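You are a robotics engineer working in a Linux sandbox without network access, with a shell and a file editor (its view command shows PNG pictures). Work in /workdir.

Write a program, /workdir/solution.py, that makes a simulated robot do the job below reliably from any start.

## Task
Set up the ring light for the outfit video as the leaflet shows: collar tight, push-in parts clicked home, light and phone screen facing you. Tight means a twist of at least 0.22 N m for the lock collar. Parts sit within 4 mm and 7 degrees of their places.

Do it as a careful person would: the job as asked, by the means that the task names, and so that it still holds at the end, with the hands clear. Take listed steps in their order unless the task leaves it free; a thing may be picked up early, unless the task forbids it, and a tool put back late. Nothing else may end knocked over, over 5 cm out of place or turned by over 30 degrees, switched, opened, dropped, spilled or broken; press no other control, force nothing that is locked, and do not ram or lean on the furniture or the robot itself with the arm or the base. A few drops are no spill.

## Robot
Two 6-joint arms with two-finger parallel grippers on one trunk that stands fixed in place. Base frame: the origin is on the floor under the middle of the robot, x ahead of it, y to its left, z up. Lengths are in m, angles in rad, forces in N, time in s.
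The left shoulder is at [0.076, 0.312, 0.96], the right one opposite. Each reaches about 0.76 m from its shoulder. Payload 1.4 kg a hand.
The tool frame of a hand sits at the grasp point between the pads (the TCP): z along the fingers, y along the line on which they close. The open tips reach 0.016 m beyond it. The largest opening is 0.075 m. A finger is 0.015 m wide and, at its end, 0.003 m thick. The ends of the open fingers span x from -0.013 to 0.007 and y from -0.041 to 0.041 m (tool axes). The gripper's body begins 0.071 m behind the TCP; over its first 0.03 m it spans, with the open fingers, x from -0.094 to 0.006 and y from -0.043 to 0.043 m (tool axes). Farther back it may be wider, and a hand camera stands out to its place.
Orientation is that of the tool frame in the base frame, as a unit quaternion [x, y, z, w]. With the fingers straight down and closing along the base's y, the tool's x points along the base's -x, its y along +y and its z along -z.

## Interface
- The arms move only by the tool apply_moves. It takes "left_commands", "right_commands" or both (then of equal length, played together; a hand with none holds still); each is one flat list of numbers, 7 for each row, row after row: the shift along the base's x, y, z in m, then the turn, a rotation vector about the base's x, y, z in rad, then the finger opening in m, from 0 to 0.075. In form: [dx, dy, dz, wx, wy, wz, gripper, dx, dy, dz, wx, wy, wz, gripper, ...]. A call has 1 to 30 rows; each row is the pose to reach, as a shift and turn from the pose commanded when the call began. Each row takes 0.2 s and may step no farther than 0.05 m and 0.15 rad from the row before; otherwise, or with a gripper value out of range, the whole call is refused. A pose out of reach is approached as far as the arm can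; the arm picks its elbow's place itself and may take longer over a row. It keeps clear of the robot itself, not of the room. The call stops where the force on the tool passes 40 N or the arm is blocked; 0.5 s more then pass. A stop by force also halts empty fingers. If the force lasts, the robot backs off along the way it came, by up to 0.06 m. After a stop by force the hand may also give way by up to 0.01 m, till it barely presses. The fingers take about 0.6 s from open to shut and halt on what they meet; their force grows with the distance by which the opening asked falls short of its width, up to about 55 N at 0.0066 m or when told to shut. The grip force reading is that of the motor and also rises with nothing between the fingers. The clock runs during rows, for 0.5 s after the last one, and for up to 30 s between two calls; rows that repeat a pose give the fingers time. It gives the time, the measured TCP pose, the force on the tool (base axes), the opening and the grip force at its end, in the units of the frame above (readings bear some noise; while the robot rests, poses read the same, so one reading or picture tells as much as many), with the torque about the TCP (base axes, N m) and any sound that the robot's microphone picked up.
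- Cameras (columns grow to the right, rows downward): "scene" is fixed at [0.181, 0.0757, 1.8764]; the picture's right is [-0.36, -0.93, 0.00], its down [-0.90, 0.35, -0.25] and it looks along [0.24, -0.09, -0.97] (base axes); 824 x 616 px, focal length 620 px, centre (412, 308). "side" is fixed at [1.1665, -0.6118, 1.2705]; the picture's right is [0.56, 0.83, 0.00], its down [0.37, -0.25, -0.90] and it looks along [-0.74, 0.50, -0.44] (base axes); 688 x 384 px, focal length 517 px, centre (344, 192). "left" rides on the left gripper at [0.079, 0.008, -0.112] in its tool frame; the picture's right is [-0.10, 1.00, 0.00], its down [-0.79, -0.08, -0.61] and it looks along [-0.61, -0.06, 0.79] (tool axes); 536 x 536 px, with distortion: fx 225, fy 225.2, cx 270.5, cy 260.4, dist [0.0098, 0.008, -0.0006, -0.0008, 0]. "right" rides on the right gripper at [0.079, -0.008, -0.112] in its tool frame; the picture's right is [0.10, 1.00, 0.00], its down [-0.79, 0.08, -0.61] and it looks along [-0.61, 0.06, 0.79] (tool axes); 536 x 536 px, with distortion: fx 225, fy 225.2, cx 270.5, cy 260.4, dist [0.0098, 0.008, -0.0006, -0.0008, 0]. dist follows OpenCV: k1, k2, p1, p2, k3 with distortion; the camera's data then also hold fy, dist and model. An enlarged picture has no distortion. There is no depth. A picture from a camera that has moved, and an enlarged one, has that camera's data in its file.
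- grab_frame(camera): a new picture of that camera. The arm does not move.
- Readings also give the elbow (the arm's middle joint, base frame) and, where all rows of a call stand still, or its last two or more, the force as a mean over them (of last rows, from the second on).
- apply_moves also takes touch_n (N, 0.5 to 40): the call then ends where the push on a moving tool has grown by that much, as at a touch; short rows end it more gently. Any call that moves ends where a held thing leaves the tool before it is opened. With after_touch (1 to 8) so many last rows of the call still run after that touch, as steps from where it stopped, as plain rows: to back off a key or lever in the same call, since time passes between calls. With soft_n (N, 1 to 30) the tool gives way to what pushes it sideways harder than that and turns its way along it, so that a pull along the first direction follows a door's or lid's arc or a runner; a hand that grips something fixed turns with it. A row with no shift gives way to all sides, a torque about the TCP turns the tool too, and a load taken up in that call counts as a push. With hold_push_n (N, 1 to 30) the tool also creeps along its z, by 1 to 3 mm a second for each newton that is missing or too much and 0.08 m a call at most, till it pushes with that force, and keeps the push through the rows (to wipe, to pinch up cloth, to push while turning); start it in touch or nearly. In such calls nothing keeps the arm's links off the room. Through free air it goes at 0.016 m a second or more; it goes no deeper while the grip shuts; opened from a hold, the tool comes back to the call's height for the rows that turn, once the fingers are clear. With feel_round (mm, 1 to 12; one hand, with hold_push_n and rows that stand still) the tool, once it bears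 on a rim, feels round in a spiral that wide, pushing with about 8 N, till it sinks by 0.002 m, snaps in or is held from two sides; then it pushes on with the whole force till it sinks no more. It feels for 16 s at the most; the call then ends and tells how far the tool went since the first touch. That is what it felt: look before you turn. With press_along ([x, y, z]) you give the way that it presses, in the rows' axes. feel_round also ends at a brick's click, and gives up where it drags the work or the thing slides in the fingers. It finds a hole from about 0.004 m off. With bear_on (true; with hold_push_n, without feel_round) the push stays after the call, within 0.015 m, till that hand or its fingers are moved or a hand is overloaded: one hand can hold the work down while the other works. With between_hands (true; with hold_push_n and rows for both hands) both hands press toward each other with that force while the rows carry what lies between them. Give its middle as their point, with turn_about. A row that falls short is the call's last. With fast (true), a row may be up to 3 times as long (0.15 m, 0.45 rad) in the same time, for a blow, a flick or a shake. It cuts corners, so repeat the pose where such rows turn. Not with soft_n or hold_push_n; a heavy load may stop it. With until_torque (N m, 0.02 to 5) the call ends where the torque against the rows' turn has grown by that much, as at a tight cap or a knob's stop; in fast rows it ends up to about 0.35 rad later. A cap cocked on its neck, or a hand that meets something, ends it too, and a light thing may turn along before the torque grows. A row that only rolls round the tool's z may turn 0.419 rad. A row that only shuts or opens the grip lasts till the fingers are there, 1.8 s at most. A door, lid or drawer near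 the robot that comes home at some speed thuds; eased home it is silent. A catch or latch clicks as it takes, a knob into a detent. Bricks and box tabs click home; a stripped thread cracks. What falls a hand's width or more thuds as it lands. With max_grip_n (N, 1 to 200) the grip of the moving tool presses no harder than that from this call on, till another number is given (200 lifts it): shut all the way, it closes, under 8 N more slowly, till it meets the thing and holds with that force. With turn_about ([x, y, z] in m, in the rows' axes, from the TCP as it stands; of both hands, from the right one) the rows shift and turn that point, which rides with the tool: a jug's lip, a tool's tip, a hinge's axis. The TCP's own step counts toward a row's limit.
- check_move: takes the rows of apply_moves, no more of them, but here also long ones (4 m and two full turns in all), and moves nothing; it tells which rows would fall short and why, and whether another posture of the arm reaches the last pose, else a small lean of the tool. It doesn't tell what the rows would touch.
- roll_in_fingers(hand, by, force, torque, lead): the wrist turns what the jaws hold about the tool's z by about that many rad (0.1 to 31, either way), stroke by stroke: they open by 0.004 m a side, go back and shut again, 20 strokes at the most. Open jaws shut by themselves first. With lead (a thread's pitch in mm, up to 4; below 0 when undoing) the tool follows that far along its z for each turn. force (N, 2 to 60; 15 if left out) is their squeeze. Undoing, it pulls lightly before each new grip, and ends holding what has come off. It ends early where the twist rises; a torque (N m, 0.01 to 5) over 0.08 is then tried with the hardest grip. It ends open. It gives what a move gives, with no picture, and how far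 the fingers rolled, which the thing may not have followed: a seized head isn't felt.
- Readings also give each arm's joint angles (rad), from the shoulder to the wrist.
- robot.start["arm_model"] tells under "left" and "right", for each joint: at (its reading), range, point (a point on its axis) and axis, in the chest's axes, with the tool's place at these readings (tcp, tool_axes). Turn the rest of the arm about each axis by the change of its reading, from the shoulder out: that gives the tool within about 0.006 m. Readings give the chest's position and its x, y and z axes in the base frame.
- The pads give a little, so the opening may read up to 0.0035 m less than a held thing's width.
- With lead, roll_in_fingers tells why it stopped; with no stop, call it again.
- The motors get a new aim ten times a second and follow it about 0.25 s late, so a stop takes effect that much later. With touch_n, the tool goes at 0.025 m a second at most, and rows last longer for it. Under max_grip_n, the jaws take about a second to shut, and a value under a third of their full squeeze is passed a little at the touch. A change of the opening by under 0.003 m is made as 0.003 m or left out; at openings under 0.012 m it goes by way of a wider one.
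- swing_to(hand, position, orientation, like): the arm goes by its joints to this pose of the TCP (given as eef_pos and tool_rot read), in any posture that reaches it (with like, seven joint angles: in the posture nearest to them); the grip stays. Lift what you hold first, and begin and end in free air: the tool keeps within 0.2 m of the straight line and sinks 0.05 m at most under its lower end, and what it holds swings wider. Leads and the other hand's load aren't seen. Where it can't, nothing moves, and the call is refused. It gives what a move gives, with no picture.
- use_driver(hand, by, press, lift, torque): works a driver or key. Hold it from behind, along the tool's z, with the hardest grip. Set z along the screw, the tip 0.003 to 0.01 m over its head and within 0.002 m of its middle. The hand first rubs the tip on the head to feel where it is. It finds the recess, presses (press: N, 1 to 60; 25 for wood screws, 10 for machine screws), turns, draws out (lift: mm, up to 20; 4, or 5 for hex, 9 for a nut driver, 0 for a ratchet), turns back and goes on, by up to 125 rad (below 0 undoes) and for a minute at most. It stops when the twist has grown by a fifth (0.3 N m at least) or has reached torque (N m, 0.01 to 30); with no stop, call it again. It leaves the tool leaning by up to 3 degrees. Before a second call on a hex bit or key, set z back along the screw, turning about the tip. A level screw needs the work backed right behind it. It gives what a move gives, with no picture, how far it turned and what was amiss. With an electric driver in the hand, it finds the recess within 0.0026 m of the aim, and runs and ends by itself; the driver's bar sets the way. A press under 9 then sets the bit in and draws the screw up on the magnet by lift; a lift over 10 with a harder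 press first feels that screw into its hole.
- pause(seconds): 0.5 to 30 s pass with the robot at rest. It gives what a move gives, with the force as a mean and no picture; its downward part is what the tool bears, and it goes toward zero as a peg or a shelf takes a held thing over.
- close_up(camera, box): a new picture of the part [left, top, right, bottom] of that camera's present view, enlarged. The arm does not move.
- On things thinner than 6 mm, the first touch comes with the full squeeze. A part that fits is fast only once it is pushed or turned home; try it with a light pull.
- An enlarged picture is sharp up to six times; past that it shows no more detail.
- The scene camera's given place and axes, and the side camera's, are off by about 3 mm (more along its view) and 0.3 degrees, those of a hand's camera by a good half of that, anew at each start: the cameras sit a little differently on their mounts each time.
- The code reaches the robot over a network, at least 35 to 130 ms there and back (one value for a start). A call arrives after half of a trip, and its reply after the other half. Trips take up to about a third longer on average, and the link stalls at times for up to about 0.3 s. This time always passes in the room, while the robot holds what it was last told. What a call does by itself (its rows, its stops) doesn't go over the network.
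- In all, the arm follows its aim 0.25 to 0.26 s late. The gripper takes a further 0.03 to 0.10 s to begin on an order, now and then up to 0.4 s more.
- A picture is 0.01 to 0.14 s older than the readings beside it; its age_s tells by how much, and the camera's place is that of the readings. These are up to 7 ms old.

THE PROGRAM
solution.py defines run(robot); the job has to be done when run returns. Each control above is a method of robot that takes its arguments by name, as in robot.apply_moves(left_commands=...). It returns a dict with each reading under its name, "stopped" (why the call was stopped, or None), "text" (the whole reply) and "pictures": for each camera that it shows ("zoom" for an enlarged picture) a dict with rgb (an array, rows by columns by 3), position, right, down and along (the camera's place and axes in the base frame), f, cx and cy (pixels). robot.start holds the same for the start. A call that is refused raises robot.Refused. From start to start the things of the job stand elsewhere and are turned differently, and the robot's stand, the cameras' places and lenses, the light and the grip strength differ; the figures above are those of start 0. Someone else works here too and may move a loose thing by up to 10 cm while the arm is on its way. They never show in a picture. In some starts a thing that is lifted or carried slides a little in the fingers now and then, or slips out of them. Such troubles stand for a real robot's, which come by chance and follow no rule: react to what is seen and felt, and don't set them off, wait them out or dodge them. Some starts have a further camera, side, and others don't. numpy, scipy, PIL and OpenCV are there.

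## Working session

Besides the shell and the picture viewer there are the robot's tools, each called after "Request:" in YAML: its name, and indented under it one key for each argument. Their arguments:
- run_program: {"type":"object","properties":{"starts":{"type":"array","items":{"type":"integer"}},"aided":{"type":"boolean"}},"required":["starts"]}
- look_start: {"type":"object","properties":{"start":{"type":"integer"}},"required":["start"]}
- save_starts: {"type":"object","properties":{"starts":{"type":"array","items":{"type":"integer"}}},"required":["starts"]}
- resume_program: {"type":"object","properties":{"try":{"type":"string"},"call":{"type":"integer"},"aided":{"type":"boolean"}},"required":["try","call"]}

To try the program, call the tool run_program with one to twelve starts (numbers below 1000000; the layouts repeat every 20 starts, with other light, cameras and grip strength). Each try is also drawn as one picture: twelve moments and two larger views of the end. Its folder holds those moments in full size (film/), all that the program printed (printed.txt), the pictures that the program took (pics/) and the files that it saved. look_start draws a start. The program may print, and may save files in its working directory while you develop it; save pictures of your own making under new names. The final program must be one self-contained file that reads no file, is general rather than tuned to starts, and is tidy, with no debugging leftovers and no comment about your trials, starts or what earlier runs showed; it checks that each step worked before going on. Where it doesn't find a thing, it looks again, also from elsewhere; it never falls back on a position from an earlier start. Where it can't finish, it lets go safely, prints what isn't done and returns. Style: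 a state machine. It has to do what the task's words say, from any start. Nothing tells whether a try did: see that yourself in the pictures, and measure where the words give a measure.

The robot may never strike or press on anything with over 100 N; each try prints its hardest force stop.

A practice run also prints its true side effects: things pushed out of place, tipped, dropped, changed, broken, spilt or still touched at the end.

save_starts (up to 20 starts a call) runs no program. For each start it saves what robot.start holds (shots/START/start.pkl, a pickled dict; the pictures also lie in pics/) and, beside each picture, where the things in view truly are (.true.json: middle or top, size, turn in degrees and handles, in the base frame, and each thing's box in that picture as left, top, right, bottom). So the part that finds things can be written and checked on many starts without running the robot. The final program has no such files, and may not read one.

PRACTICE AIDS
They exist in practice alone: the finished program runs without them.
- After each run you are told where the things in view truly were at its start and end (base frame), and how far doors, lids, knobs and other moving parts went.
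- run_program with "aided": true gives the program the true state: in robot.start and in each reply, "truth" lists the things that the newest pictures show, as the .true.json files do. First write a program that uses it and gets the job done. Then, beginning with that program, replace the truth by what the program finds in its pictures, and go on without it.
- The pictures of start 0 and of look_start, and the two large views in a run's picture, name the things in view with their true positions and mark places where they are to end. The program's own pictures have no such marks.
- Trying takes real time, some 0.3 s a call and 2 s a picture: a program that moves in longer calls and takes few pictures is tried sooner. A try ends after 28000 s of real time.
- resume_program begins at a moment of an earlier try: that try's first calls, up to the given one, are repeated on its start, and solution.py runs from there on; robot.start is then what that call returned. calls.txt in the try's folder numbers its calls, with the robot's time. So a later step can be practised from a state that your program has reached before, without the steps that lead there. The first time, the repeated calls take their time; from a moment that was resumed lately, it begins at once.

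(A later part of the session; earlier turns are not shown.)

```bash
cd /workdir/src; cat e_scene.py f_plan.py g_find.py
```

```text
# ---------------------------------------------------------------------------------------------------------------------
# The work place: looking at it, and keeping clear of it

SHARPEST_ZOOM = 6
FINEST_SCALE = 4.
GOOD_FIT = .42
SURE_FIT = .68
STARTLING = 30.


class World:
    def __init__(self, robot):
        self.robot, self.state = robot, Filter()
        self.left, self.right = self.arms = Arm(self, 'left'), Arm(self, 'right')
        picture = robot.start['pictures']['scene']
        self.scene = Frame(self.state, None, camera_pose(picture), [.003, .003, .005] + [.005] * 3)
        self.scene.name, self.scene.picture = 'scene', picture
        self.things = []
        self.board = self.add('board', BOARD)
        self.fixtures = [STAND.cloud + robot.start['chest position']]
        self.random = np.random.default_rng(0)
        self.heard = ''

    def add(self, name, kind):
        self.things.append(Thing(self.state, name, kind))
        return self.things[-1]

    def other(self, arm):
        return self.right if arm is self.left else self.left

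    def move(self, **order):
        return self.note(self.robot.apply_moves(**order))

    def note(self, reply):
        for arm in self.arms:
            arm.read(reply)
        self.heard += str(reply.get('heard') or '')
        return reply['stopped']

    def picture(self, camera, points, margin=.01):
        """An enlarged picture that takes in these points, or None if they lie outside the camera's view."""
        whole = camera.picture
        size = np.array(whole['rgb'].shape[1::-1])
        local = apply(inv(camera.pose()), points)
        depth = local[:, 2].clip(.03)
        pixels = local[:, :2] / depth[:, None] * whole['f'] + [whole['cx'], whole['cy']]
        rim = margin * whole['f'] / depth.mean()
        low, high = (pixels.min(0) - rim).clip(0, size), (pixels.max(0) + rim).clip(0, size)
        if (high - low).min() < 2 * rim:
            return None
        zoom = max(1, min(SHARPEST_ZOOM, FINEST_SCALE / MM * depth.mean() / whole['f'], *(size / (high - low))))
        corner = ((low + high - size / zoom) / 2).clip(0, size - size / zoom)
        area = np.r_[corner, corner + size / zoom].round().astype(int).tolist()
        picture = self.robot.close_up(camera=camera.name, box=area)['pictures']['zoom']
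        if camera.parent:
            camera.parent.read_camera(picture)
        return View(picture, camera)

    def screens(self, camera, thing):
        """What may hide the thing from the camera."""
        eye = camera.pose()[:3, 3]
        way = thing.middle() - eye
        found = [(hand_hulls(arm.width, False), arm.pose()) for arm in self.arms if arm.camera is camera]
        found += [piece for arm in self.arms if arm.camera is not camera for piece in arm.body(arm.links(), arm.width)]
        for other in self.things:
            if other.known and other is not thing:
                toward = other.middle() - eye
                spans = np.arcsin(np.minimum([other.shape.radius / norm(toward), thing.shape.radius / norm(way)], 1))
                if unit(toward) @ unit(way) > np.cos(spans.sum()) or spans.max() > 1.5:
                    found.append((other.shape, other.pose()))
        return found

    def shown(self, view, thing):
        """How many edge points of the thing the view should show."""
        view.T = view.camera.pose()
        return Outline(view, thing.shape, thing.pose(), self.screens(view.camera, thing)).count

    def fit(self, view, thing):
        """The thing's fit in the view, sought farther afield if it is not well found where it should be."""
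        view.T = view.camera.pose()
        cov, screens = self.state.spread(thing, view.camera, thing.middle()), self.screens(view.camera, thing)
        angle = min(1., .03 / thing.shape.radius)
        near = fit_shape(view, thing.shape, thing.pose(), 2 * cov + spread_matrix(.7, angle), screens)
        if not near or near.merit > SURE_FIT:
            return near
        far = fit_shape(view, thing.shape, thing.pose(), 3 * cov + spread_matrix(4, 5 * angle), screens)
        return far if far and far.merit > near.merit + .08 else near

    def sight(self, view, thing):
        """Fit the thing in the view and learn from it. Returns the fit, or None if it is not there."""
        fit = self.fit(view, thing)
        if not fit or fit.merit < GOOD_FIT:
            return None
        move = untwist(fit.T @ inv(thing.pose()), fit.about)
        cov = self.state.spread(thing, view.camera, fit.about)
        if move @ np.linalg.solve(np.eye(6) + fit.weight @ cov, fit.weight @ move) > STARTLING:
            thing.allow(move, fit.about)
        self.state.learn(thing, view.camera, fit.T, fit.about, fit.weight, fit.pull)
        return fit

    def corners(self, thing):
        return apply(thing.pose(), thing.shape.hulls.corners)

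    def doubt(self, thing, other, at=None):
        """The largest standard deviation of a point's place against another frame."""
        cov = self.state.spread(thing, other, thing.middle() if at is None else at)
        return np.sqrt(np.linalg.eigvalsh(cov[:3, :3])[-1])

    def look(self, camera, *things, focus=None):
        """One picture of the things (or of the focus points); returns those that were seen."""
        points = np.concatenate([self.corners(thing) for thing in things]) if focus is None else focus
        view = self.picture(camera, points, .006 + 2 * max(self.doubt(thing, camera) for thing in things))
        return [thing for thing in things if view and self.sight(view, thing)]

    def floor(self, points, margin=.003):
        """Height of the board or table under the points."""
        T = self.board.pose()
        local = apply(inv(T), points)
        on_board = (abs(local[..., :2]) < BOARD.shape.high[:2] + margin).all(-1)
        return points[..., 2] - local[..., 2] - BOARD_HEIGHT * ~on_board

    def obstacles(self, arm=None, without=()):
        """Points on all that the arm has to keep clear of."""
        clouds = [apply(thing.pose(), thing.shape.cloud) for thing in self.things
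                  if thing.known and thing not in without and not (arm and thing.carrier() is arm)]
        if arm:
            other = self.other(arm)
            clouds += [apply(T, hulls.cloud) for hulls, T in other.body(other.links(), OPEN)]
        return np.concatenate(clouds + self.fixtures).astype('f4')

    def gap(self, pieces, cloud, enough=.02):
        """Clearance of convex pieces from the cloud and from the floor."""
        corners = np.concatenate([apply(T, hulls.corners) for hulls, T in pieces])
        return min((corners[:, 2] - self.floor(corners)).min(), *(hulls.gap(T, cloud, enough) for hulls, T in pieces))

    def arm_gap(self, arm, q, cloud, opening=None, enough=.02):
        links = arm.true_links(q)
        pieces = arm.body(links, max(arm.opening, arm.width) if opening is None else opening)
        pieces += [(thing.shape.hulls, links[-1] @ inv(arm.pose()) @ thing.pose())
                   for thing in self.things if thing.carrier() is arm]
        return self.gap(pieces, cloud, enough)

    def route(self, arm, goal, opening):
        """A way through joint space that keeps clear of everything."""
        if goal[2] < .3 or (np.minimum(goal - LOWEST, HIGHEST - goal) < 0).any():
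            raise Setback(f'the {arm.side} arm cannot reach there')
        cloud, start = self.obstacles(arm), arm.q
        ends = [self.arm_gap(arm, q, cloud, opening) for q in (start, goal)]

        def span(a, b):
            return abs(a - b) @ [.5, .5, .4, .25, .17, .12]

        def dense(vias):
            stops = [start, *vias, goal]
            legs = [np.linspace(a, b, int(span(a, b) / .03) + 2)[1:] for a, b in zip(stops, stops[1:])]
            return np.concatenate([[start], *legs])

        def clear(path):
            tips = arm.tool(path)[:, :3, 3]
            needed = np.minimum(ends[0] + .2 * norm(tips - tips[0]), ends[1] + .2 * norm(tips - tips[-1])).clip(None, .022)
            return all(self.arm_gap(arm, path[k], cloud, opening) > needed[k] - .004 for k in self.random.permutation(len(path)))

        def escapes(q):
            lifts = arm.solve(raised(arm.true_links(q)[-1], np.array([.05, .1, .16])))
            tucked = [q + share * (arm.home - q) * [0, 1, 1, 1, 0, 0] for share in (.3, .6, 1)]
            leaned = [q + [0, -angle, angle / 2, 0, 0, 0] for angle in (.3, .6)]
            return [[via] for via in [*lifts, *tucked, *leaned] if np.isfinite(strain(via))] + [[]]

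        ways = [a + b for a in escapes(start) for b in escapes(goal)]
        ways.sort(key=lambda vias: len(dense(vias)))
        strays = (start + goal + arm.home) / 3 + self.random.normal(size=(150, 6)) * .45
        ways += [[*self.pick(escapes(start)), via, *self.pick(escapes(goal))] for via in strays[np.isfinite(strain(strays))]]
        for vias in ways:
            path = dense(vias)
            if clear(path):
                return path
        raise Setback(f'the {arm.side} arm finds no clear way')

    def pick(self, choices):
        return choices[self.random.integers(len(choices))]

    def travel(self, arm, goal, opening=None, pace=.036):
        """Move an arm to joint readings through free air."""
        widest = max(arm.opening, arm.width, opening or 0)
        stopped = arm.follow(arm.paced(self.route(arm, goal, widest), pace), opening)
        if stopped:
            raise Setback(f'the {arm.side} arm was stopped: {stopped}')

    def park(self, arm):
        if abs(arm.q - arm.home).max() > .1:
            self.travel(arm, arm.home)

    def vantage(self, arm, point, distance, liking=None):
        """Joint readings from which the arm's camera has a clear view of the point."""
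        bearing, dip, lean, far = (grid.ravel() for grid in np.meshgrid(
            np.radians(np.arange(-180, 180, 15)), np.radians([20, 32, 45, 58, 70]), [.1, .35], distance * np.array([1, 1.3, 1.7])))
        ways = np.c_[np.cos(bearing) * np.cos(dip), np.sin(bearing) * np.cos(dip), -np.sin(dip)]
        tools = shift(point - ways * far[:, None]) @ turn(2, bearing) @ turn(1, PI / 2 + dip + lean) @ shift(-arm.mount[:3, 3])
        q = arm.solve(tools)
        costs = .3 * strain(q) + 2 * (far / distance - 1) + .1 * abs(q - arm.q).sum(1) + (liking(ways, q) if liking else 0)
        cloud, other = self.obstacles(arm), self.other(arm)
        screens = [(thing.shape, thing.pose()) for thing in self.things if thing.known] + other.body(other.links(), other.width)
        for k in np.argsort(costs)[:np.isfinite(costs).sum()]:
            eye, near = point - ways[k] * far[k], [point - ways[k] * .035]
            if self.arm_gap(arm, q[k], cloud, enough=.04) > .035 and not any(s.hides(T, eye, np.array(near))[0] for s, T in screens):
                return q[k]
        return None
# ---------------------------------------------------------------------------------------------------------------------
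# Choosing grips

STAND_OFF = .055
LIFT = .035
RELAY_COST = 6.
GRAZE = -.003


def backed(tool, distance):
    return tool @ shift(-distance * UP)


def jaw_room(width):
    return min(width + .018, OPEN)


def upright(up):
    """A rotation that turns this direction of a part upward."""
    up = np.array(up, float)
    side = unit(np.cross(up, UP)) if abs(up[2]) < .999 else np.array([1., 0, 0])
    return twist(np.r_[ORIGIN, side * np.arccos(np.clip(up[2], -1, 1))])


def resting(world, shape, T):
    """The poses T, raised or lowered onto the floor."""
    corners = apply(T, shape.vertices)
    return raised(T, world.floor(corners.mean(-2), 0) - corners[..., 2].min(-1))


def free_places(world, thing, ups, yaws, count, keep_out=np.zeros((0, 3))):
    """For each way of lying, a few roomy poses on the board within easy reach, with their costs."""
    board, half, cell = world.board.pose(), BOARD.shape.high[:2], .004
    points = apply(inv(board), np.r_[world.obstacles(without=[thing]), keep_out])
    points = points[(points[:, 2] > .003) & (points[:, 2] < .15) & (abs(points[:, :2]) < half + .04).all(1), :2]

    def cells(xy):
        return tuple(np.moveaxis(((xy + half + .04) / cell).astype(int), -1, 0))

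    free = np.ones(np.add(cells(half + .04), 1), 'u1')
    free[cells(points)] = 0
    room = cv2.distanceTransform(free, cv2.DIST_L2, 5) * cell
    spots = np.stack(np.meshgrid(np.arange(-.43, .43, .01), np.arange(-.15, .151, .01), 0), -1).reshape(-1, 3)
    placed = apply(board, spots)
    reach = np.min([norm(placed[:, :2] - arm.shoulder[:2]) for arm in world.arms], 0)
    remoteness = 15 * (abs(reach - .4) - .03).clip(0) + norm(placed - thing.middle())
    poses, costs = [], []
    for up, yaw in itertools.product(ups, yaws):
        T = turn(2, yaw) @ upright(up) @ shift(-thing.shape.middle)
        outline = np.unique((apply(T, thing.shape.cloud)[:, :2] / .008).round(), axis=0) * .008
        inside = np.flatnonzero(((spots[:, :2] + outline.min(0) > .012 - half) & (spots[:, :2] + outline.max(0) < half - .012)).all(1))
        gaps = room[cells(spots[inside, None, :2] + outline)].min(1)
        prices = np.where(gaps > .011, remoteness[inside] + .05 / gaps.clip(.001, .05) - 1, np.inf)
        for _ in range(count):
            if np.isfinite(prices).any():
                spot = spots[inside[prices.argmin()]]
                poses.append(resting(world, thing.shape, board @ shift(spot) @ T))
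                costs.append(prices.min())
                prices[norm(spots[inside] - spot) < .07] = np.inf
    return np.reshape(poses, (-1, 4, 4)), np.array(costs)


@dataclass
class Leg:
    """One pick and place: the arm, its tool's pose in the thing's frame, and where the thing goes."""
    arm: Arm
    grip: np.ndarray
    width: float
    goal: int
    stopover: np.ndarray = None


class Planner:
    """Finds the cheapest chain of grips that takes a thing to one of the goal poses; clearances are checked lazily."""

    def __init__(self, world, thing, goals, rise, goal_costs=0., arms=None):
        self.world, self.thing, self.arms = world, thing, arms or world.arms
        self.grips, self.widths, self.grip_costs = thing.kind.grips
        self.clouds = {arm: world.obstacles(without=[thing]) for arm in self.arms}
        self.goals = len(goals)
        nearer = min(self.arms, key=lambda arm: norm(arm.shoulder - thing.middle()))
        thing.spin_toward(UP if abs(thing.pose()[2, 2]) < .97 else thing.middle() - nearer.shoulder)
        self.poses, self.rises = [thing.pose(), *goals], [LIFT] + [rise] * len(goals)
        self.costs = np.array([self.reach(T, height) for T, height in zip(self.poses, self.rises)])
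        self.costs[1:] += np.reshape(goal_costs, (-1, 1))
        self.checked = set()

    def reach(self, T, rise):
        """Cost of each arm's grips on the thing at T, by reach and height over the floor."""
        tools = T @ self.grips
        costs = np.full((len(self.arms), len(tools)), np.inf, 'f4')
        useful = np.flatnonzero(tools[:, 2, 2] < .2)
        lowest = (tools[useful, 2, :3] @ hand_hulls(.04).corners.T).min(1) + tools[useful, 2, 3]
        useful = useful[lowest > self.world.floor(T[:3, 3]) - BOARD_HEIGHT * (T is self.poses[0])]
        for row, arm in zip(costs, self.arms):
            cost = strain(arm.solve(tools[useful]))
            k = useful[np.isfinite(cost)]
            nearby = np.maximum(strain(arm.solve(backed(tools[k], STAND_OFF))), strain(arm.solve(raised(tools[k], rise))))
            row[k] = cost[np.isfinite(cost)] + .3 * nearby + self.grip_costs[k] / 2 + 1.5 * (1 + tools[k, 2, 2])
        return costs.ravel()

    def check(self, place, choice):
        """Add the cost of poor clearance to a grip at a place."""
        if (place, choice) in self.checked:
            return
        self.checked.add((place, choice))
        arm, k = self.arms[choice // len(self.grips)], choice % len(self.grips)
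        tool, rise = self.poses[place] @ self.grips[k], self.rises[place]
        gap = .02
        for T in (tool, backed(tool, STAND_OFF / 2), backed(tool, STAND_OFF), raised(tool, rise / 2), raised(tool, rise)):
            pieces = arm.body(arm.true_links(arm.solve(T)), jaw_room(self.widths[k]))
            gap = min(gap, self.world.gap(pieces, self.clouds[arm], .012))
            if gap < GRAZE:
                break
        self.costs[place, choice] += np.interp(gap, (GRAZE, .001, .002, .004, .007, .012), (30, 9, 4, 1.5, .5, 0), left=np.inf)

    def add_stopovers(self, poses, costs):
        self.poses += list(poses)
        self.rises += [LIFT] * len(poses)
        self.costs = np.concatenate([self.costs] + [[self.reach(T, LIFT) + cost / 2] for T, cost in zip(poses, costs)])

    def cheapest(self, relays):
        """The cheapest chain by present costs, as (from, grip, to) legs."""
        goals, stops = self.costs[1:1 + self.goals], self.costs[1 + self.goals:]
        onward, offers = [goals.min(0)], [None]
        for _ in range(relays):
            offers.append((stops + onward[-1]).min(1, keepdims=True) + RELAY_COST)
            onward.append(np.minimum(onward[0], (stops + offers[-1]).min(0)))
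        chain, place = [], 0
        for depth in range(relays, -1, -1):
            choice = (self.costs[place] + onward[depth]).argmin()
            if not np.isfinite(self.costs[place, choice] + onward[depth][choice]):
                return []
            if onward[depth][choice] == onward[0][choice]:
                return chain + [(place, choice, 1 + goals[:, choice].argmin())]
            chain.append((place, choice, 1 + self.goals + (stops[:, choice] + offers[depth][:, 0]).argmin()))
            place = chain[-1][2]

    def price(self, chain):
        return sum(self.costs[a, k] + self.costs[b, k] + RELAY_COST for a, k, b in chain) - RELAY_COST if chain else np.inf

    def search(self, relays, rounds):
        best = []
        for n in range(rounds):
            chain = self.cheapest(relays)
            if self.price(best) <= self.price(chain) + .1 + .004 * n:
                break
            for a, choice, b in chain:
                self.check(a, choice)
                self.check(b, choice)
            best = min(best, chain, key=self.price)
        return best

    def plan(self, stopovers=None):
        """The first leg of the best chain; stopovers gives the poses where the thing may be set down on its way."""
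        chain = self.search(0, 1500)
        if stopovers and self.price(chain) > RELAY_COST + 6:
            poses, costs = stopovers()
            if len(poses):
                for choice in np.flatnonzero(np.isfinite(self.costs[0])):
                    self.check(0, choice)
                self.add_stopovers(poses, costs)
                chain = min(chain, self.search(2, 400), key=self.price)
        self.chain = chain
        if not chain:
            raise Setback(f'no grip reaches the {self.thing.name}')
        _, choice, place = chain[0]
        arm, k = self.arms[choice // len(self.grips)], choice % len(self.grips)
        return Leg(arm, self.grips[k], self.widths[k], place - 1, self.poses[place] if len(chain) > 1 else None)
# ---------------------------------------------------------------------------------------------------------------------
# Finding things

def lying_turns(kind, ups):
    """The ways in which a part can lie on the floor, as rotations."""
    turns = []
    for up in ups:
        standing = abs(up[2]) == 1
        if kind.turns == 2 and min(up[:2]) < 0:
            continue
        count = 1 if kind.round and standing else 24 // (kind.turns if standing else 1)
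        turns += [turn(2, k * PI / 12) @ upright(up) for k in range(count)]
    return np.array(turns)


def recognise(world, view, kind, spot, reach, ups=None, screens=()):
    """Fits of a part lying within reach of a spot, in any of its resting poses."""
    shape, starts = kind.shape, []
    for T in resting(world, shape, shift(spot) @ lying_turns(kind, ups or kind.rests) @ shift(-shape.middle)):
        middle = apply(T, shape.middle)
        way = spot - view.T[:3, 3]
        T = shift(way * (middle[2] - spot[2]) / way[2] * [1, 1, 0]) @ T
        outline = Outline(view, shape, T, screens, 120)
        if outline.count >= FEW_POINTS:
            move, score = outline.slide(reach / MM * outline.scale)
            a, b = view.rays(view.project(apply(T, shape.middle))[0] + [[0, 0], move])
            starts.append((score, shift((b / b[2] - a / a[2]) * (middle[2] - view.T[2, 3])) @ T))
    cov = spread_matrix([4, 4, 5], [8, 8, 8])
    blur = np.clip(.08 * shape.radius * view.f / norm(spot - view.T[:3, 3]), 3, 12)
    fits = [refine(view, shape, T, T, cov, screens, blur) for _, T in sorted(starts, key=lambda s: -s[0])[:8]]
    return sorted(filter(None, fits), key=lambda fit: -fit.merit)
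```

```bash
cd /workdir/src; cat h_work.py i_slide.py k_job.py
```

```text
# ---------------------------------------------------------------------------------------------------------------------
# Handling one part

PUSHES = (14., 20., 26., 32.)
FIRST_PUSH = 7.
FREE_LEAD = .105
LONGEST_LEAD = .17


@dataclass
class Seat:
    """Where a part goes on its host, and how far it goes in."""
    host: Thing
    place: tuple
    depth: float
    clicks: bool = True

    def pose(self):
        return self.host.pose() @ shift(np.array(self.place) * MM)


class Hands:
    def __init__(self, world):
        self.world = world

    def calibrate(self, thing):
        """Learn both arms' errors by looking at a thing from several sides."""
        world = self.world
        for arm in world.arms:
            postures = []

            def unlike_before(ways, q):
                return sum(3 * np.exp(-((q - earlier)[:, 3:] ** 2).sum(1)) for earlier in postures) + .5 * ways[:, 2]

            for distance in (.32, .26, .22):
                q = world.vantage(arm, thing.middle(), distance, unlike_before)
                if q is not None:
                    world.travel(arm, q)
                    world.look(arm.camera, thing)
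                    postures.append(q)
            world.park(arm)

    def grip(self, thing, leg):
        """Go to the thing by sight and grip it."""
        world, arm = self.world, leg.arm
        planned = thing.pose()

        def grip():
            thing.spin_toward(planned[:3, 0])
            return thing.pose() @ leg.grip

        world.park(world.other(arm))
        world.travel(arm, arm.solve(backed(grip(), STAND_OFF)), jaw_room(leg.width))
        for distance, drift in ((STAND_OFF, 3), (.022, .7)):
            if distance < STAND_OFF:
                arm.line(backed(grip(), distance), .016)
            thing.loosen([drift, drift, .5], np.array([1, 1, 2]) * min(1, .03 / thing.shape.radius))
            if not world.look(arm.camera, thing):
                raise Setback(f'the {thing.name} is not where it was')
        arm.line(grip(), .008)
        arm.settle(grip())
        arm.work_fingers(0., max_grip_n=thing.kind.squeeze)
        if not -thing.kind.squash - .006 < arm.width - leg.width < .005:
            raise Setback(f'the fingers missed the {thing.name}')
        thing.hang_on(arm)
        arm.held, arm.weight = thing, thing.kind.mass * GRAVITY
        thing.loosen([1.5, 2, 1], [2, 3, 3], arm.pose(), arm.pose()[:3, 3])

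    def take(self, thing, leg):
        self.grip(thing, leg)
        leg.arm.line(raised(leg.arm.pose(), LIFT), .01)
        self.check_hold(leg.arm)

    def check_hold(self, arm, *others, focus=None):
        """See how the held thing lies in the fingers now."""
        thing = arm.held
        thing.loosen([1, .2, 1], [.3, 2, .3], arm.pose(), arm.pose()[:3, 3])
        if thing not in self.world.look(arm.camera, *others, thing, focus=focus):
            raise Setback(f'the {thing.name} is not in the fingers')

    def tool_for(self, arm, T):
        """The tool pose that brings the held thing to T."""
        return T @ inv(arm.held.local)

    def let_go(self, arm, host=None):
        """Open the fingers and draw the hand back."""
        thing = arm.held
        thing.hang_on(host)
        arm.held = None
        arm.work_fingers(jaw_room(arm.width + thing.kind.squash))
        thing.loosen(1, 2 * min(1., .03 / thing.shape.radius))
        arm.line(backed(arm.pose(), STAND_OFF), .01)

    def set_down(self, arm, T):
        """Put the held thing down at T."""
        world, thing = self.world, arm.held
        world.travel(arm, arm.solve(self.tool_for(arm, raised(T, LIFT))), pace=.024)
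        self.check_hold(arm)
        arm.line(self.tool_for(arm, raised(T, .008)), .008)
        arm.line(self.tool_for(arm, raised(T, -.004)), .003, free=False)
        self.let_go(arm)
        thing.loosen(2, 3)
        if not world.look(arm.camera, thing):
            raise Setback(f'the {thing.name} did not stay where it was put')

    def line_up(self, arm, seat, spin, second_view):
        """Bring the held part just over its seat, by sight."""
        world, thing = self.world, arm.held

        def tool(height):
            return self.tool_for(arm, raised(seat.pose() @ spin, seat.depth + height))

        def focus():
            return np.r_[world.corners(thing), apply(seat.pose() @ spin, thing.shape.hulls.corners)]

        world.travel(arm, arm.solve(tool(.03)), pace=.024)
        seat.host.loosen([.5, .5, .1], [.1, .1, .2])
        self.check_hold(arm, seat.host)
        cameras = [world.scene] + self.second_view(arm, raised(seat.pose(), seat.depth)[:3, 3]) * second_view
        for height in (.01, .004):
            arm.line(tool(height), .006)
            arm.settle(tool(height), .0012, 1)
            self.check_hold(arm, seat.host, focus=focus())
            for camera in cameras:
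                world.look(camera, seat.host, thing, focus=focus())
        arm.settle(tool(.003), .0006)

    def second_view(self, arm, point):
        return []

    def height_over(self, thing, seat):
        return (inv(seat.pose()) @ thing.pose())[2, 3]

    def push(self, arm, point, way, forces, longest=FREE_LEAD):
        """Press straight down through a point, harder and harder until a click is heard, then ease off."""
        world, start = self.world, arm.pose()
        q, before, stopped, world.heard = arm.solve(raised(start, -way)), 0., None, ''
        lead = difference(arm.tool(q + arm.give(q, wrench(-10 * UP, point))), arm.tool(q))
        lead = max(norm(lead[:3]), .3 * norm(lead[3:])) / 10
        for force in np.unique(np.minimum(forces, longest / lead)):
            options = {}
            if force > FREE_LEAD / lead:
                options, arm.adrift = dict(hold_push_n=min(force, 30.), press_along=[0, 0, -1]), True
            pushes = [wrench(-UP * f, point) for f in (*np.linspace(before, force, 4)[1:], force)]
            stopped = arm.follow([q] * 4, pushes=pushes, free=False, **options)
            moved, before = arm.pose()[:3, 3] - start[:3, 3], force
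            if stopped or 'snap' in world.heard or norm(moved[:2]) > .012 or -moved[2] > way + .014:
                break
        if not stopped:
            q = arm.solve(raised(start, max(moved[2] + .002, -way)))
            arm.follow([q] * 3, pushes=[wrench(-UP * f, point) for f in (before / 2, 1, 1)], free=False)
        return 'snap' in world.heard

    def insert(self, arm, seat, spin):
        """Lower the held part into its seat and push it home. Returns whether it clicked."""
        world, thing = self.world, arm.held
        for attempt in range(4):
            self.line_up(arm, seat, spin, attempt > 0)
            world.heard = ''
            arm.line(raised(arm.pose(), -self.height_over(thing, seat)), .003, free=False)
            if 'snap' in world.heard or self.push(arm, thing.pose()[:3, 3], self.height_over(thing, seat), [FIRST_PUSH]):
                return True
            self.check_hold(arm, seat.host)
            x, y, height = (inv(seat.pose()) @ thing.pose())[:3, 3]
            log('HEIGHT', difference(thing.pose(), seat.pose() @ spin) * 1e3)
            if height < seat.depth - .004 or np.hypot(x, y) < .0016:
                if seat.clicks and self.push(arm, thing.pose()[:3, 3], height, PUSHES):
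                    return True
                if height > .002:
                    if not seat.clicks:
                        self.push(arm, thing.pose()[:3, 3], height, PUSHES[:1])
                    self.check_hold(arm, seat.host)
                    height = self.height_over(thing, seat)
                    log('HEIGHT', difference(thing.pose(), seat.pose() @ spin) * 1e3)
                if height < (seat.depth - .0015 if seat.clicks else .0025):
                    return False
            arm.line(raised(arm.pose(), seat.depth - height + .012), .006)
        raise Setback(f'the {thing.name} does not go in')

    def press(self, thing, way):
        """Push a part home with the shut fingertips on its top. Returns whether it clicked."""
        world = self.world
        yaws, tilts = (grid.ravel() for grid in np.meshgrid(np.radians(np.arange(0, 360, 15)), np.radians(np.arange(-20, 61, 10))))
        stances = turn(2, yaws) @ turn(1, PI - tilts) @ shift(-FINGERTIP)
        offers = []
        for arm, top in itertools.product(world.arms, thing.kind.tops):
            tools = shift(apply(thing.pose(), np.array(top) * MM)) @ stances
            costs = strain(arm.solve(tools)) + .3 * strain(arm.solve(raised(tools, LIFT))) + 3 * tilts ** 2
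            offers += [(costs[k], arm, top, k) for k in np.flatnonzero(np.isfinite(costs))]
        clouds = {arm: world.obstacles() for arm in world.arms}
        for _, arm, top, k in sorted(offers, key=lambda offer: offer[0]):
            def tool(height):
                return raised(shift(apply(thing.pose(), np.array(top) * MM)) @ stances[k], height)

            if all(world.arm_gap(arm, arm.solve(tool(height)), clouds[arm], 0.) > .006 for height in (.014, LIFT)):
                break
        else:
            raise Setback(f'no fingertip reaches the {thing.name}')
        world.park(world.other(arm))
        world.travel(arm, arm.solve(tool(LIFT)), 0.)
        for height in (.02, .008):
            if not world.look(arm.camera, thing.parent, thing):
                raise Setback(f'the {thing.name} is not where it was')
            arm.line(tool(height), .006)
        arm.settle(tool(.008))
        arm.line(tool(-.002), .003, free=False)
        clicked = self.push(arm, tool(0)[:3, 3] + tool(0)[:3, :3] @ FINGERTIP, way, (FIRST_PUSH, *PUSHES), LONGEST_LEAD)
        arm.line(raised(arm.pose(), LIFT + way), .01)
        return clicked
# ---------------------------------------------------------------------------------------------------------------------
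# The base is too heavy to lift, so it is slid and turned by its post. Its places are (x, y, yaw) on the board.

PLATE = np.array([.13, .075])
SWEEP_ROOM = .016
WORK_ROOM = .022
SLIDE_LIFT = 6.
SLIDE_FRICTION = 7.
FRICTION_RADIUS = .12


def on_board(world, places):
    return world.board.pose() @ shift(places * [1, 1, 0]) @ turn(2, places[..., 2])


def board_place(world, T):
    local = inv(world.board.pose()) @ T
    return np.r_[local[:2, 3], heading(local)]


def stretch(way):
    """How far a change of place takes the plate's rim."""
    return norm(way[..., :2]) + FRICTION_RADIUS * abs(way[..., 2])


def course_through(*places, spacing=.012):
    legs = [np.linspace(a, b, int(stretch(b - a) / spacing) + 2)[1:] for a, b in zip(places, places[1:]) if stretch(b - a) > MM]
    return np.concatenate([[places[0]], *legs])


def plate_gaps(places, points):
    """Distances of points on the board from the plate, at each of its places."""
    away = points[:, :2] - places[:, None, :2]
    c, s = np.cos(places[:, 2:]), np.sin(places[:, 2:])
    local = np.stack([c * away[..., 0] + s * away[..., 1], c * away[..., 1] - s * away[..., 0]], -1)
    return norm((abs(local) - PLATE + .012).clip(0)) - .012


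def working_cost(world, places):
    """How awkward the arms will find a base that stands at these places."""
    T = on_board(world, places)
    post, socket = (apply(T, np.array([[x, POST[1], 0]]) * MM)[:, 0, :2] for x in (0, -SOCKET))
    reaches = np.c_[norm(post - world.right.shoulder[:2]) - .45, norm(socket - world.left.shoulder[:2]) - .52,
                    norm(post - world.left.shoulder[:2]) - .61].clip(0)
    return reaches @ [25, 15, 25] + reaches ** 2 @ [250, 100, 250]


def slide_plan(world, base):
    """The cheapest course that brings the base round to the front and within easy reach, and the things in its way."""
    start, back = board_place(world, base.pose()), inv(world.board.pose())
    others = [thing for thing in world.things if thing.known and thing is not base and thing.parent is not base]
    outlines = []
    for thing in others:
        points = apply(back @ thing.pose(), thing.shape.cloud)
        points = points[points[:, 2] > .003]
        outlines.append(points[np.unique(np.round(points[:, :2] / .008), axis=0, return_index=True)[1]])
    points, firsts = np.concatenate(outlines), np.cumsum([0] + [len(outline) for outline in outlines[:-1]])
    prices = np.array([{CROSSBAR: 4.}.get(thing.kind, 1.5 if thing.kind.loose else 1e3) for thing in others])
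    leeway = plate_gaps(start[None], points)[0] - .003

    def met(places, room):
        return np.logical_or.reduceat((plate_gaps(places, points) < np.minimum(room, leeway)).any(0), firsts)

    def swept(a, b):
        return met(course_through(a, b, spacing=.025), SWEEP_ROOM)

    def grid(xs, ys):
        return np.array([(x, y, 0) for x in xs for y in ys]) * MM

    goals = np.r_[grid(range(10, 200, 15), range(-85, 50, 15)), [np.clip(start * [1, 1, 0], [0, -.095, 0], [.2, .06, 0])]]
    crowding = np.logical_or.reduceat(plate_gaps(goals, points) < WORK_ROOM * (goals != goals[-1]).any(1)[:, None] * .3
                                      + WORK_ROOM * .7, firsts, 1)
    goal_costs = working_cost(world, goals)
    likely = np.argsort(goal_costs + crowding @ prices)[:40]
    pivots = [start * [1, 1, 0]] + list(grid(range(-10, 141, 25), range(-50, 41, 15)) if abs(start[2]) > .15 else [])
    offers = []
    for pivot, yaw in itertools.product(pivots, (start[2], start[2] - np.sign(start[2]) * 2 * PI)):
        if abs(yaw) < 4:
            first, turned = np.r_[start[:2], yaw], np.r_[pivot[:2], yaw]
            before = swept(first, turned) | swept(turned, pivot)
            toll = 2 * (stretch(turned - first) + stretch(pivot - turned)) + .2 * abs(yaw) * working_cost(world, pivot[None])[0]
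            if before @ prices < 1e3:
                offers += [(toll + 2 * stretch(goals[k] - pivot) + goal_costs[k], before | crowding[k], (first, turned, pivot, goals[k]))
                           for k in likely]
    best = np.inf, None, None
    for cost, hit, places in sorted(offers, key=lambda offer: offer[0] + offer[1] @ prices):
        if cost + hit @ prices >= best[0]:
            break
        hit = hit | swept(*places[2:])
        best = min(best, (cost + hit @ prices, hit, places), key=lambda offer: offer[0])
    if best[0] > 1e3:
        raise Setback('the base is hemmed in')
    return course_through(*best[2]), [thing for thing, hit in zip(others, best[1]) if hit]


def slide_grip(world, base, course):
    """The arm and grip that take the base farthest along its course, and how many places of it they cover."""
    grips, widths, costs = base.kind.grips
    spanning = (costs == 0) & (-.78 < grips[:, 2, 2]) & (grips[:, 2, 2] < -.3)
    grips, widths = grips[spanning] @ shift(.006 * UP), widths[spanning]
    tools = on_board(world, course)[:, None] @ grips
    cloud, offers = world.obstacles(without=[base]), []
    for arm in world.arms:
        strains = strain(arm.solve(tools))
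        strains[0] = np.maximum(strains[0], strain(arm.solve(backed(tools[0], STAND_OFF))))
        covered = np.logical_and.accumulate(strains < 4.5)
        for k in np.flatnonzero(covered[1]):
            count = covered[:, k].sum()
            offers.append((strains[:count, k].mean() - count - 8 * (count == len(course)), arm, k, count))
    found = []
    for cost, arm, k, count in sorted(offers, key=lambda offer: offer[0]):
        if found and cost > min(offer[0] for offer in found):
            break

        def clear(T, opening=widths[k]):
            return world.gap(arm.body(arm.true_links(arm.solve(T)), opening), cloud) > .012

        if clear(backed(tools[0, k], STAND_OFF), OPEN):
            cut = next((n for n in range(count) if not clear(tools[n, k])), count)
            while cut > 1 and not (np.isfinite(strain(arm.solve(backed(tools[cut - 1, k], STAND_OFF))))
                                   and clear(backed(tools[cut - 1, k], STAND_OFF), OPEN)):
                cut -= 1
            if cut > 1:
                found.append((cost + count - cut + 8 * (cut < count == len(course)), Leg(arm, grips[k], widths[k], 0), cut))
    if not found:
        raise Setback('no grip can slide the base')
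    return min(found, key=lambda offer: offer[0])[1:]


def slide(hands, base, leg, course):
    """Drag the base through the course, a stretch at a time, easing its weight and allowing for friction."""
    world, arm = hands.world, leg.arm
    hands.grip(base, leg)
    lag = np.zeros(3)
    for part in np.array_split(np.arange(1, len(course)), -(-len(course) // 7)):
        places = np.r_[course[part[0] - 1:part[-1] + 1], course[part[-1:]]]
        ways = np.diff(places, axis=0)
        ways[-1] = ways[-2]
        places = places[1:] + np.outer(np.linspace(0, 1, len(places))[1:], lag)
        pushes = []
        for T, way in zip(on_board(world, places), unit(ways * [1, 1, FRICTION_RADIUS]) * SLIDE_FRICTION):
            pushes.append(wrench(world.board.pose()[:3, :2] @ way[:2], T[:3, 3], way[2] * FRICTION_RADIUS * UP)
                          + wrench(SLIDE_LIFT * UP, (T @ leg.grip)[:3, 3]))
        path = arm.solve(on_board(world, places) @ leg.grip)
        if not np.isfinite(strain(path)).all() or arm.follow(path, pushes=pushes, free=False):
            break
        base.loosen(3, 4, about=arm.pose()[:3, 3])
        hands.check_hold(arm)
        miss = course[part[-1]] - board_place(world, base.pose())
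        miss[2] = (miss[2] + PI) % (2 * PI) - PI
        log('SLIDE miss', miss * 1e3, 'tilt', base.pose()[:3, 2], 'z', base.pose()[2, 3])
        if norm(miss[:2]) > .025:
            break
        lag = (lag + .7 * miss).clip([-.02, -.02, -.25], [.02, .02, .25])
    arm.follow(arm.straight(on_board(world, board_place(world, base.pose())) @ leg.grip, count=3), free=False)
    hands.let_go(arm)
    base.put(on_board(world, board_place(world, base.pose())), [6, 6, .7], [.4, .4, 3])
    if not world.look(arm.camera, base):
        raise Setback('the base is not where it was slid to')
# ---------------------------------------------------------------------------------------------------------------------
# The job, as a state machine: each state does its piece of work and returns the next state

QUARTERS = np.arange(8) * PI / 4
MOST_SETBACKS = 7


class Assembly:
    def __init__(self, world, parts):
        self.world, self.hands, self.parts = world, Hands(world), parts
        self.base = base = parts['base']
        self.steps = [
            ('battery', Seat(base, (*BAYS[0][:2], 17), .008)),
            ('second battery', Seat(base, (*BAYS[1][:2], 17), .008)),
            ('remote', Seat(base, (*DOCK[:2], 16), .0146, False)),
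            ('knob', Seat(base, (*PIN[:2], 16), .011)),
            ('crossbar', Seat(base, (*POST[:2], 74.5), .0545, False)),
            ('collar', Seat(base, (*POST[:2], 107), .022, False)),
            ('cradle', Seat(parts['crossbar'], (-SOCKET, 0, 11.4), .0146)),
            ('microphone', Seat(parts['crossbar'], (SOCKET, 0, 12), .014)),
            ('windshield', Seat(parts['microphone'], (0, 0, 48), .03)),
            ('ring', Seat(base, (*POST[:2], 110), .019)),
            ('phone', Seat(parts['cradle'], (0, 0, 17.6), .0228))]
        self.done, self.base_placed, self.leg, self.clicked = 0, False, None, False

    @property
    def part(self):
        return self.parts[self.steps[self.done][0]]

    @property
    def seat(self):
        return self.steps[self.done][1]

    def choose(self):
        if not self.base_placed:
            return self.place_base
        return self.fetch if self.done < len(self.steps) else None

    def place_base(self):
        world, base = self.world, self.base
        course, in_the_way = slide_plan(world, base)
        if in_the_way:
            x, y = np.meshgrid(np.linspace(-1, 1, 24), np.linspace(-1, 1, 16))
            plate = np.c_[np.c_[x.ravel(), y.ravel()] * (PLATE + .016), np.full(x.size, .012)]
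            self.set_aside(in_the_way[0], apply(on_board(world, course[::-2]), plate).reshape(-1, 3))
        elif norm(course[0, :2] - course[-1, :2]) > .02 or abs(course[0, 2]) > .06:
            leg, count = slide_grip(world, base, course)
            slide(self.hands, base, leg, course[:count])
            world.park(leg.arm)
            for thing in world.things:
                if thing is not base:
                    thing.loosen([4, 4, 0], [0, 0, .4])
                    world.look(world.scene, thing)
        else:
            self.base_placed = True
        return self.choose

    def set_aside(self, thing, keep_out):
        world = self.world
        lying = max(thing.kind.rests, key=lambda up: thing.pose()[2, :3] @ up)
        places, costs = free_places(world, thing, [lying], QUARTERS, 4, keep_out)
        if not len(places):
            raise Setback(f'there is no room for the {thing.name}')
        leg = Planner(world, thing, places, LIFT, costs).plan()
        self.hands.take(thing, leg)
        self.hands.set_down(leg.arm, places[leg.goal])

    def fetch(self):
        world, part, seat = self.world, self.part, self.seat
        planner = Planner(world, part, seat.pose() @ part.kind.symmetries, seat.depth + .03)
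        self.leg = planner.plan(lambda: free_places(world, part, part.kind.rests, QUARTERS, 3))
        self.hands.take(part, self.leg)
        return self.insert if self.leg.stopover is None else self.relay

    def relay(self):
        self.hands.set_down(self.leg.arm, self.leg.stopover)
        return self.choose

    def insert(self):
        part, seat, arm = self.part, self.seat, self.leg.arm
        self.clicked = self.hands.insert(arm, seat, part.kind.symmetries[self.leg.goal])
        self.hands.let_go(arm, seat.host)
        return self.inspect

    def inspect(self):
        part, seat = self.part, self.seat
        self.world.look(self.leg.arm.camera, seat.host, part)
        log('SEATED', part.name, self.clicked, (inv(seat.host.pose()) @ part.pose())[:3, 3] * 1e3, 'tilt', part.pose()[:3, 2])
        if seat.clicks and not self.clicked:
            self.clicked = self.hands.press(part, max(self.hands.height_over(part, seat), 0))
            log('PRESSED', self.clicked)
        self.done += 1
        return self.choose
```

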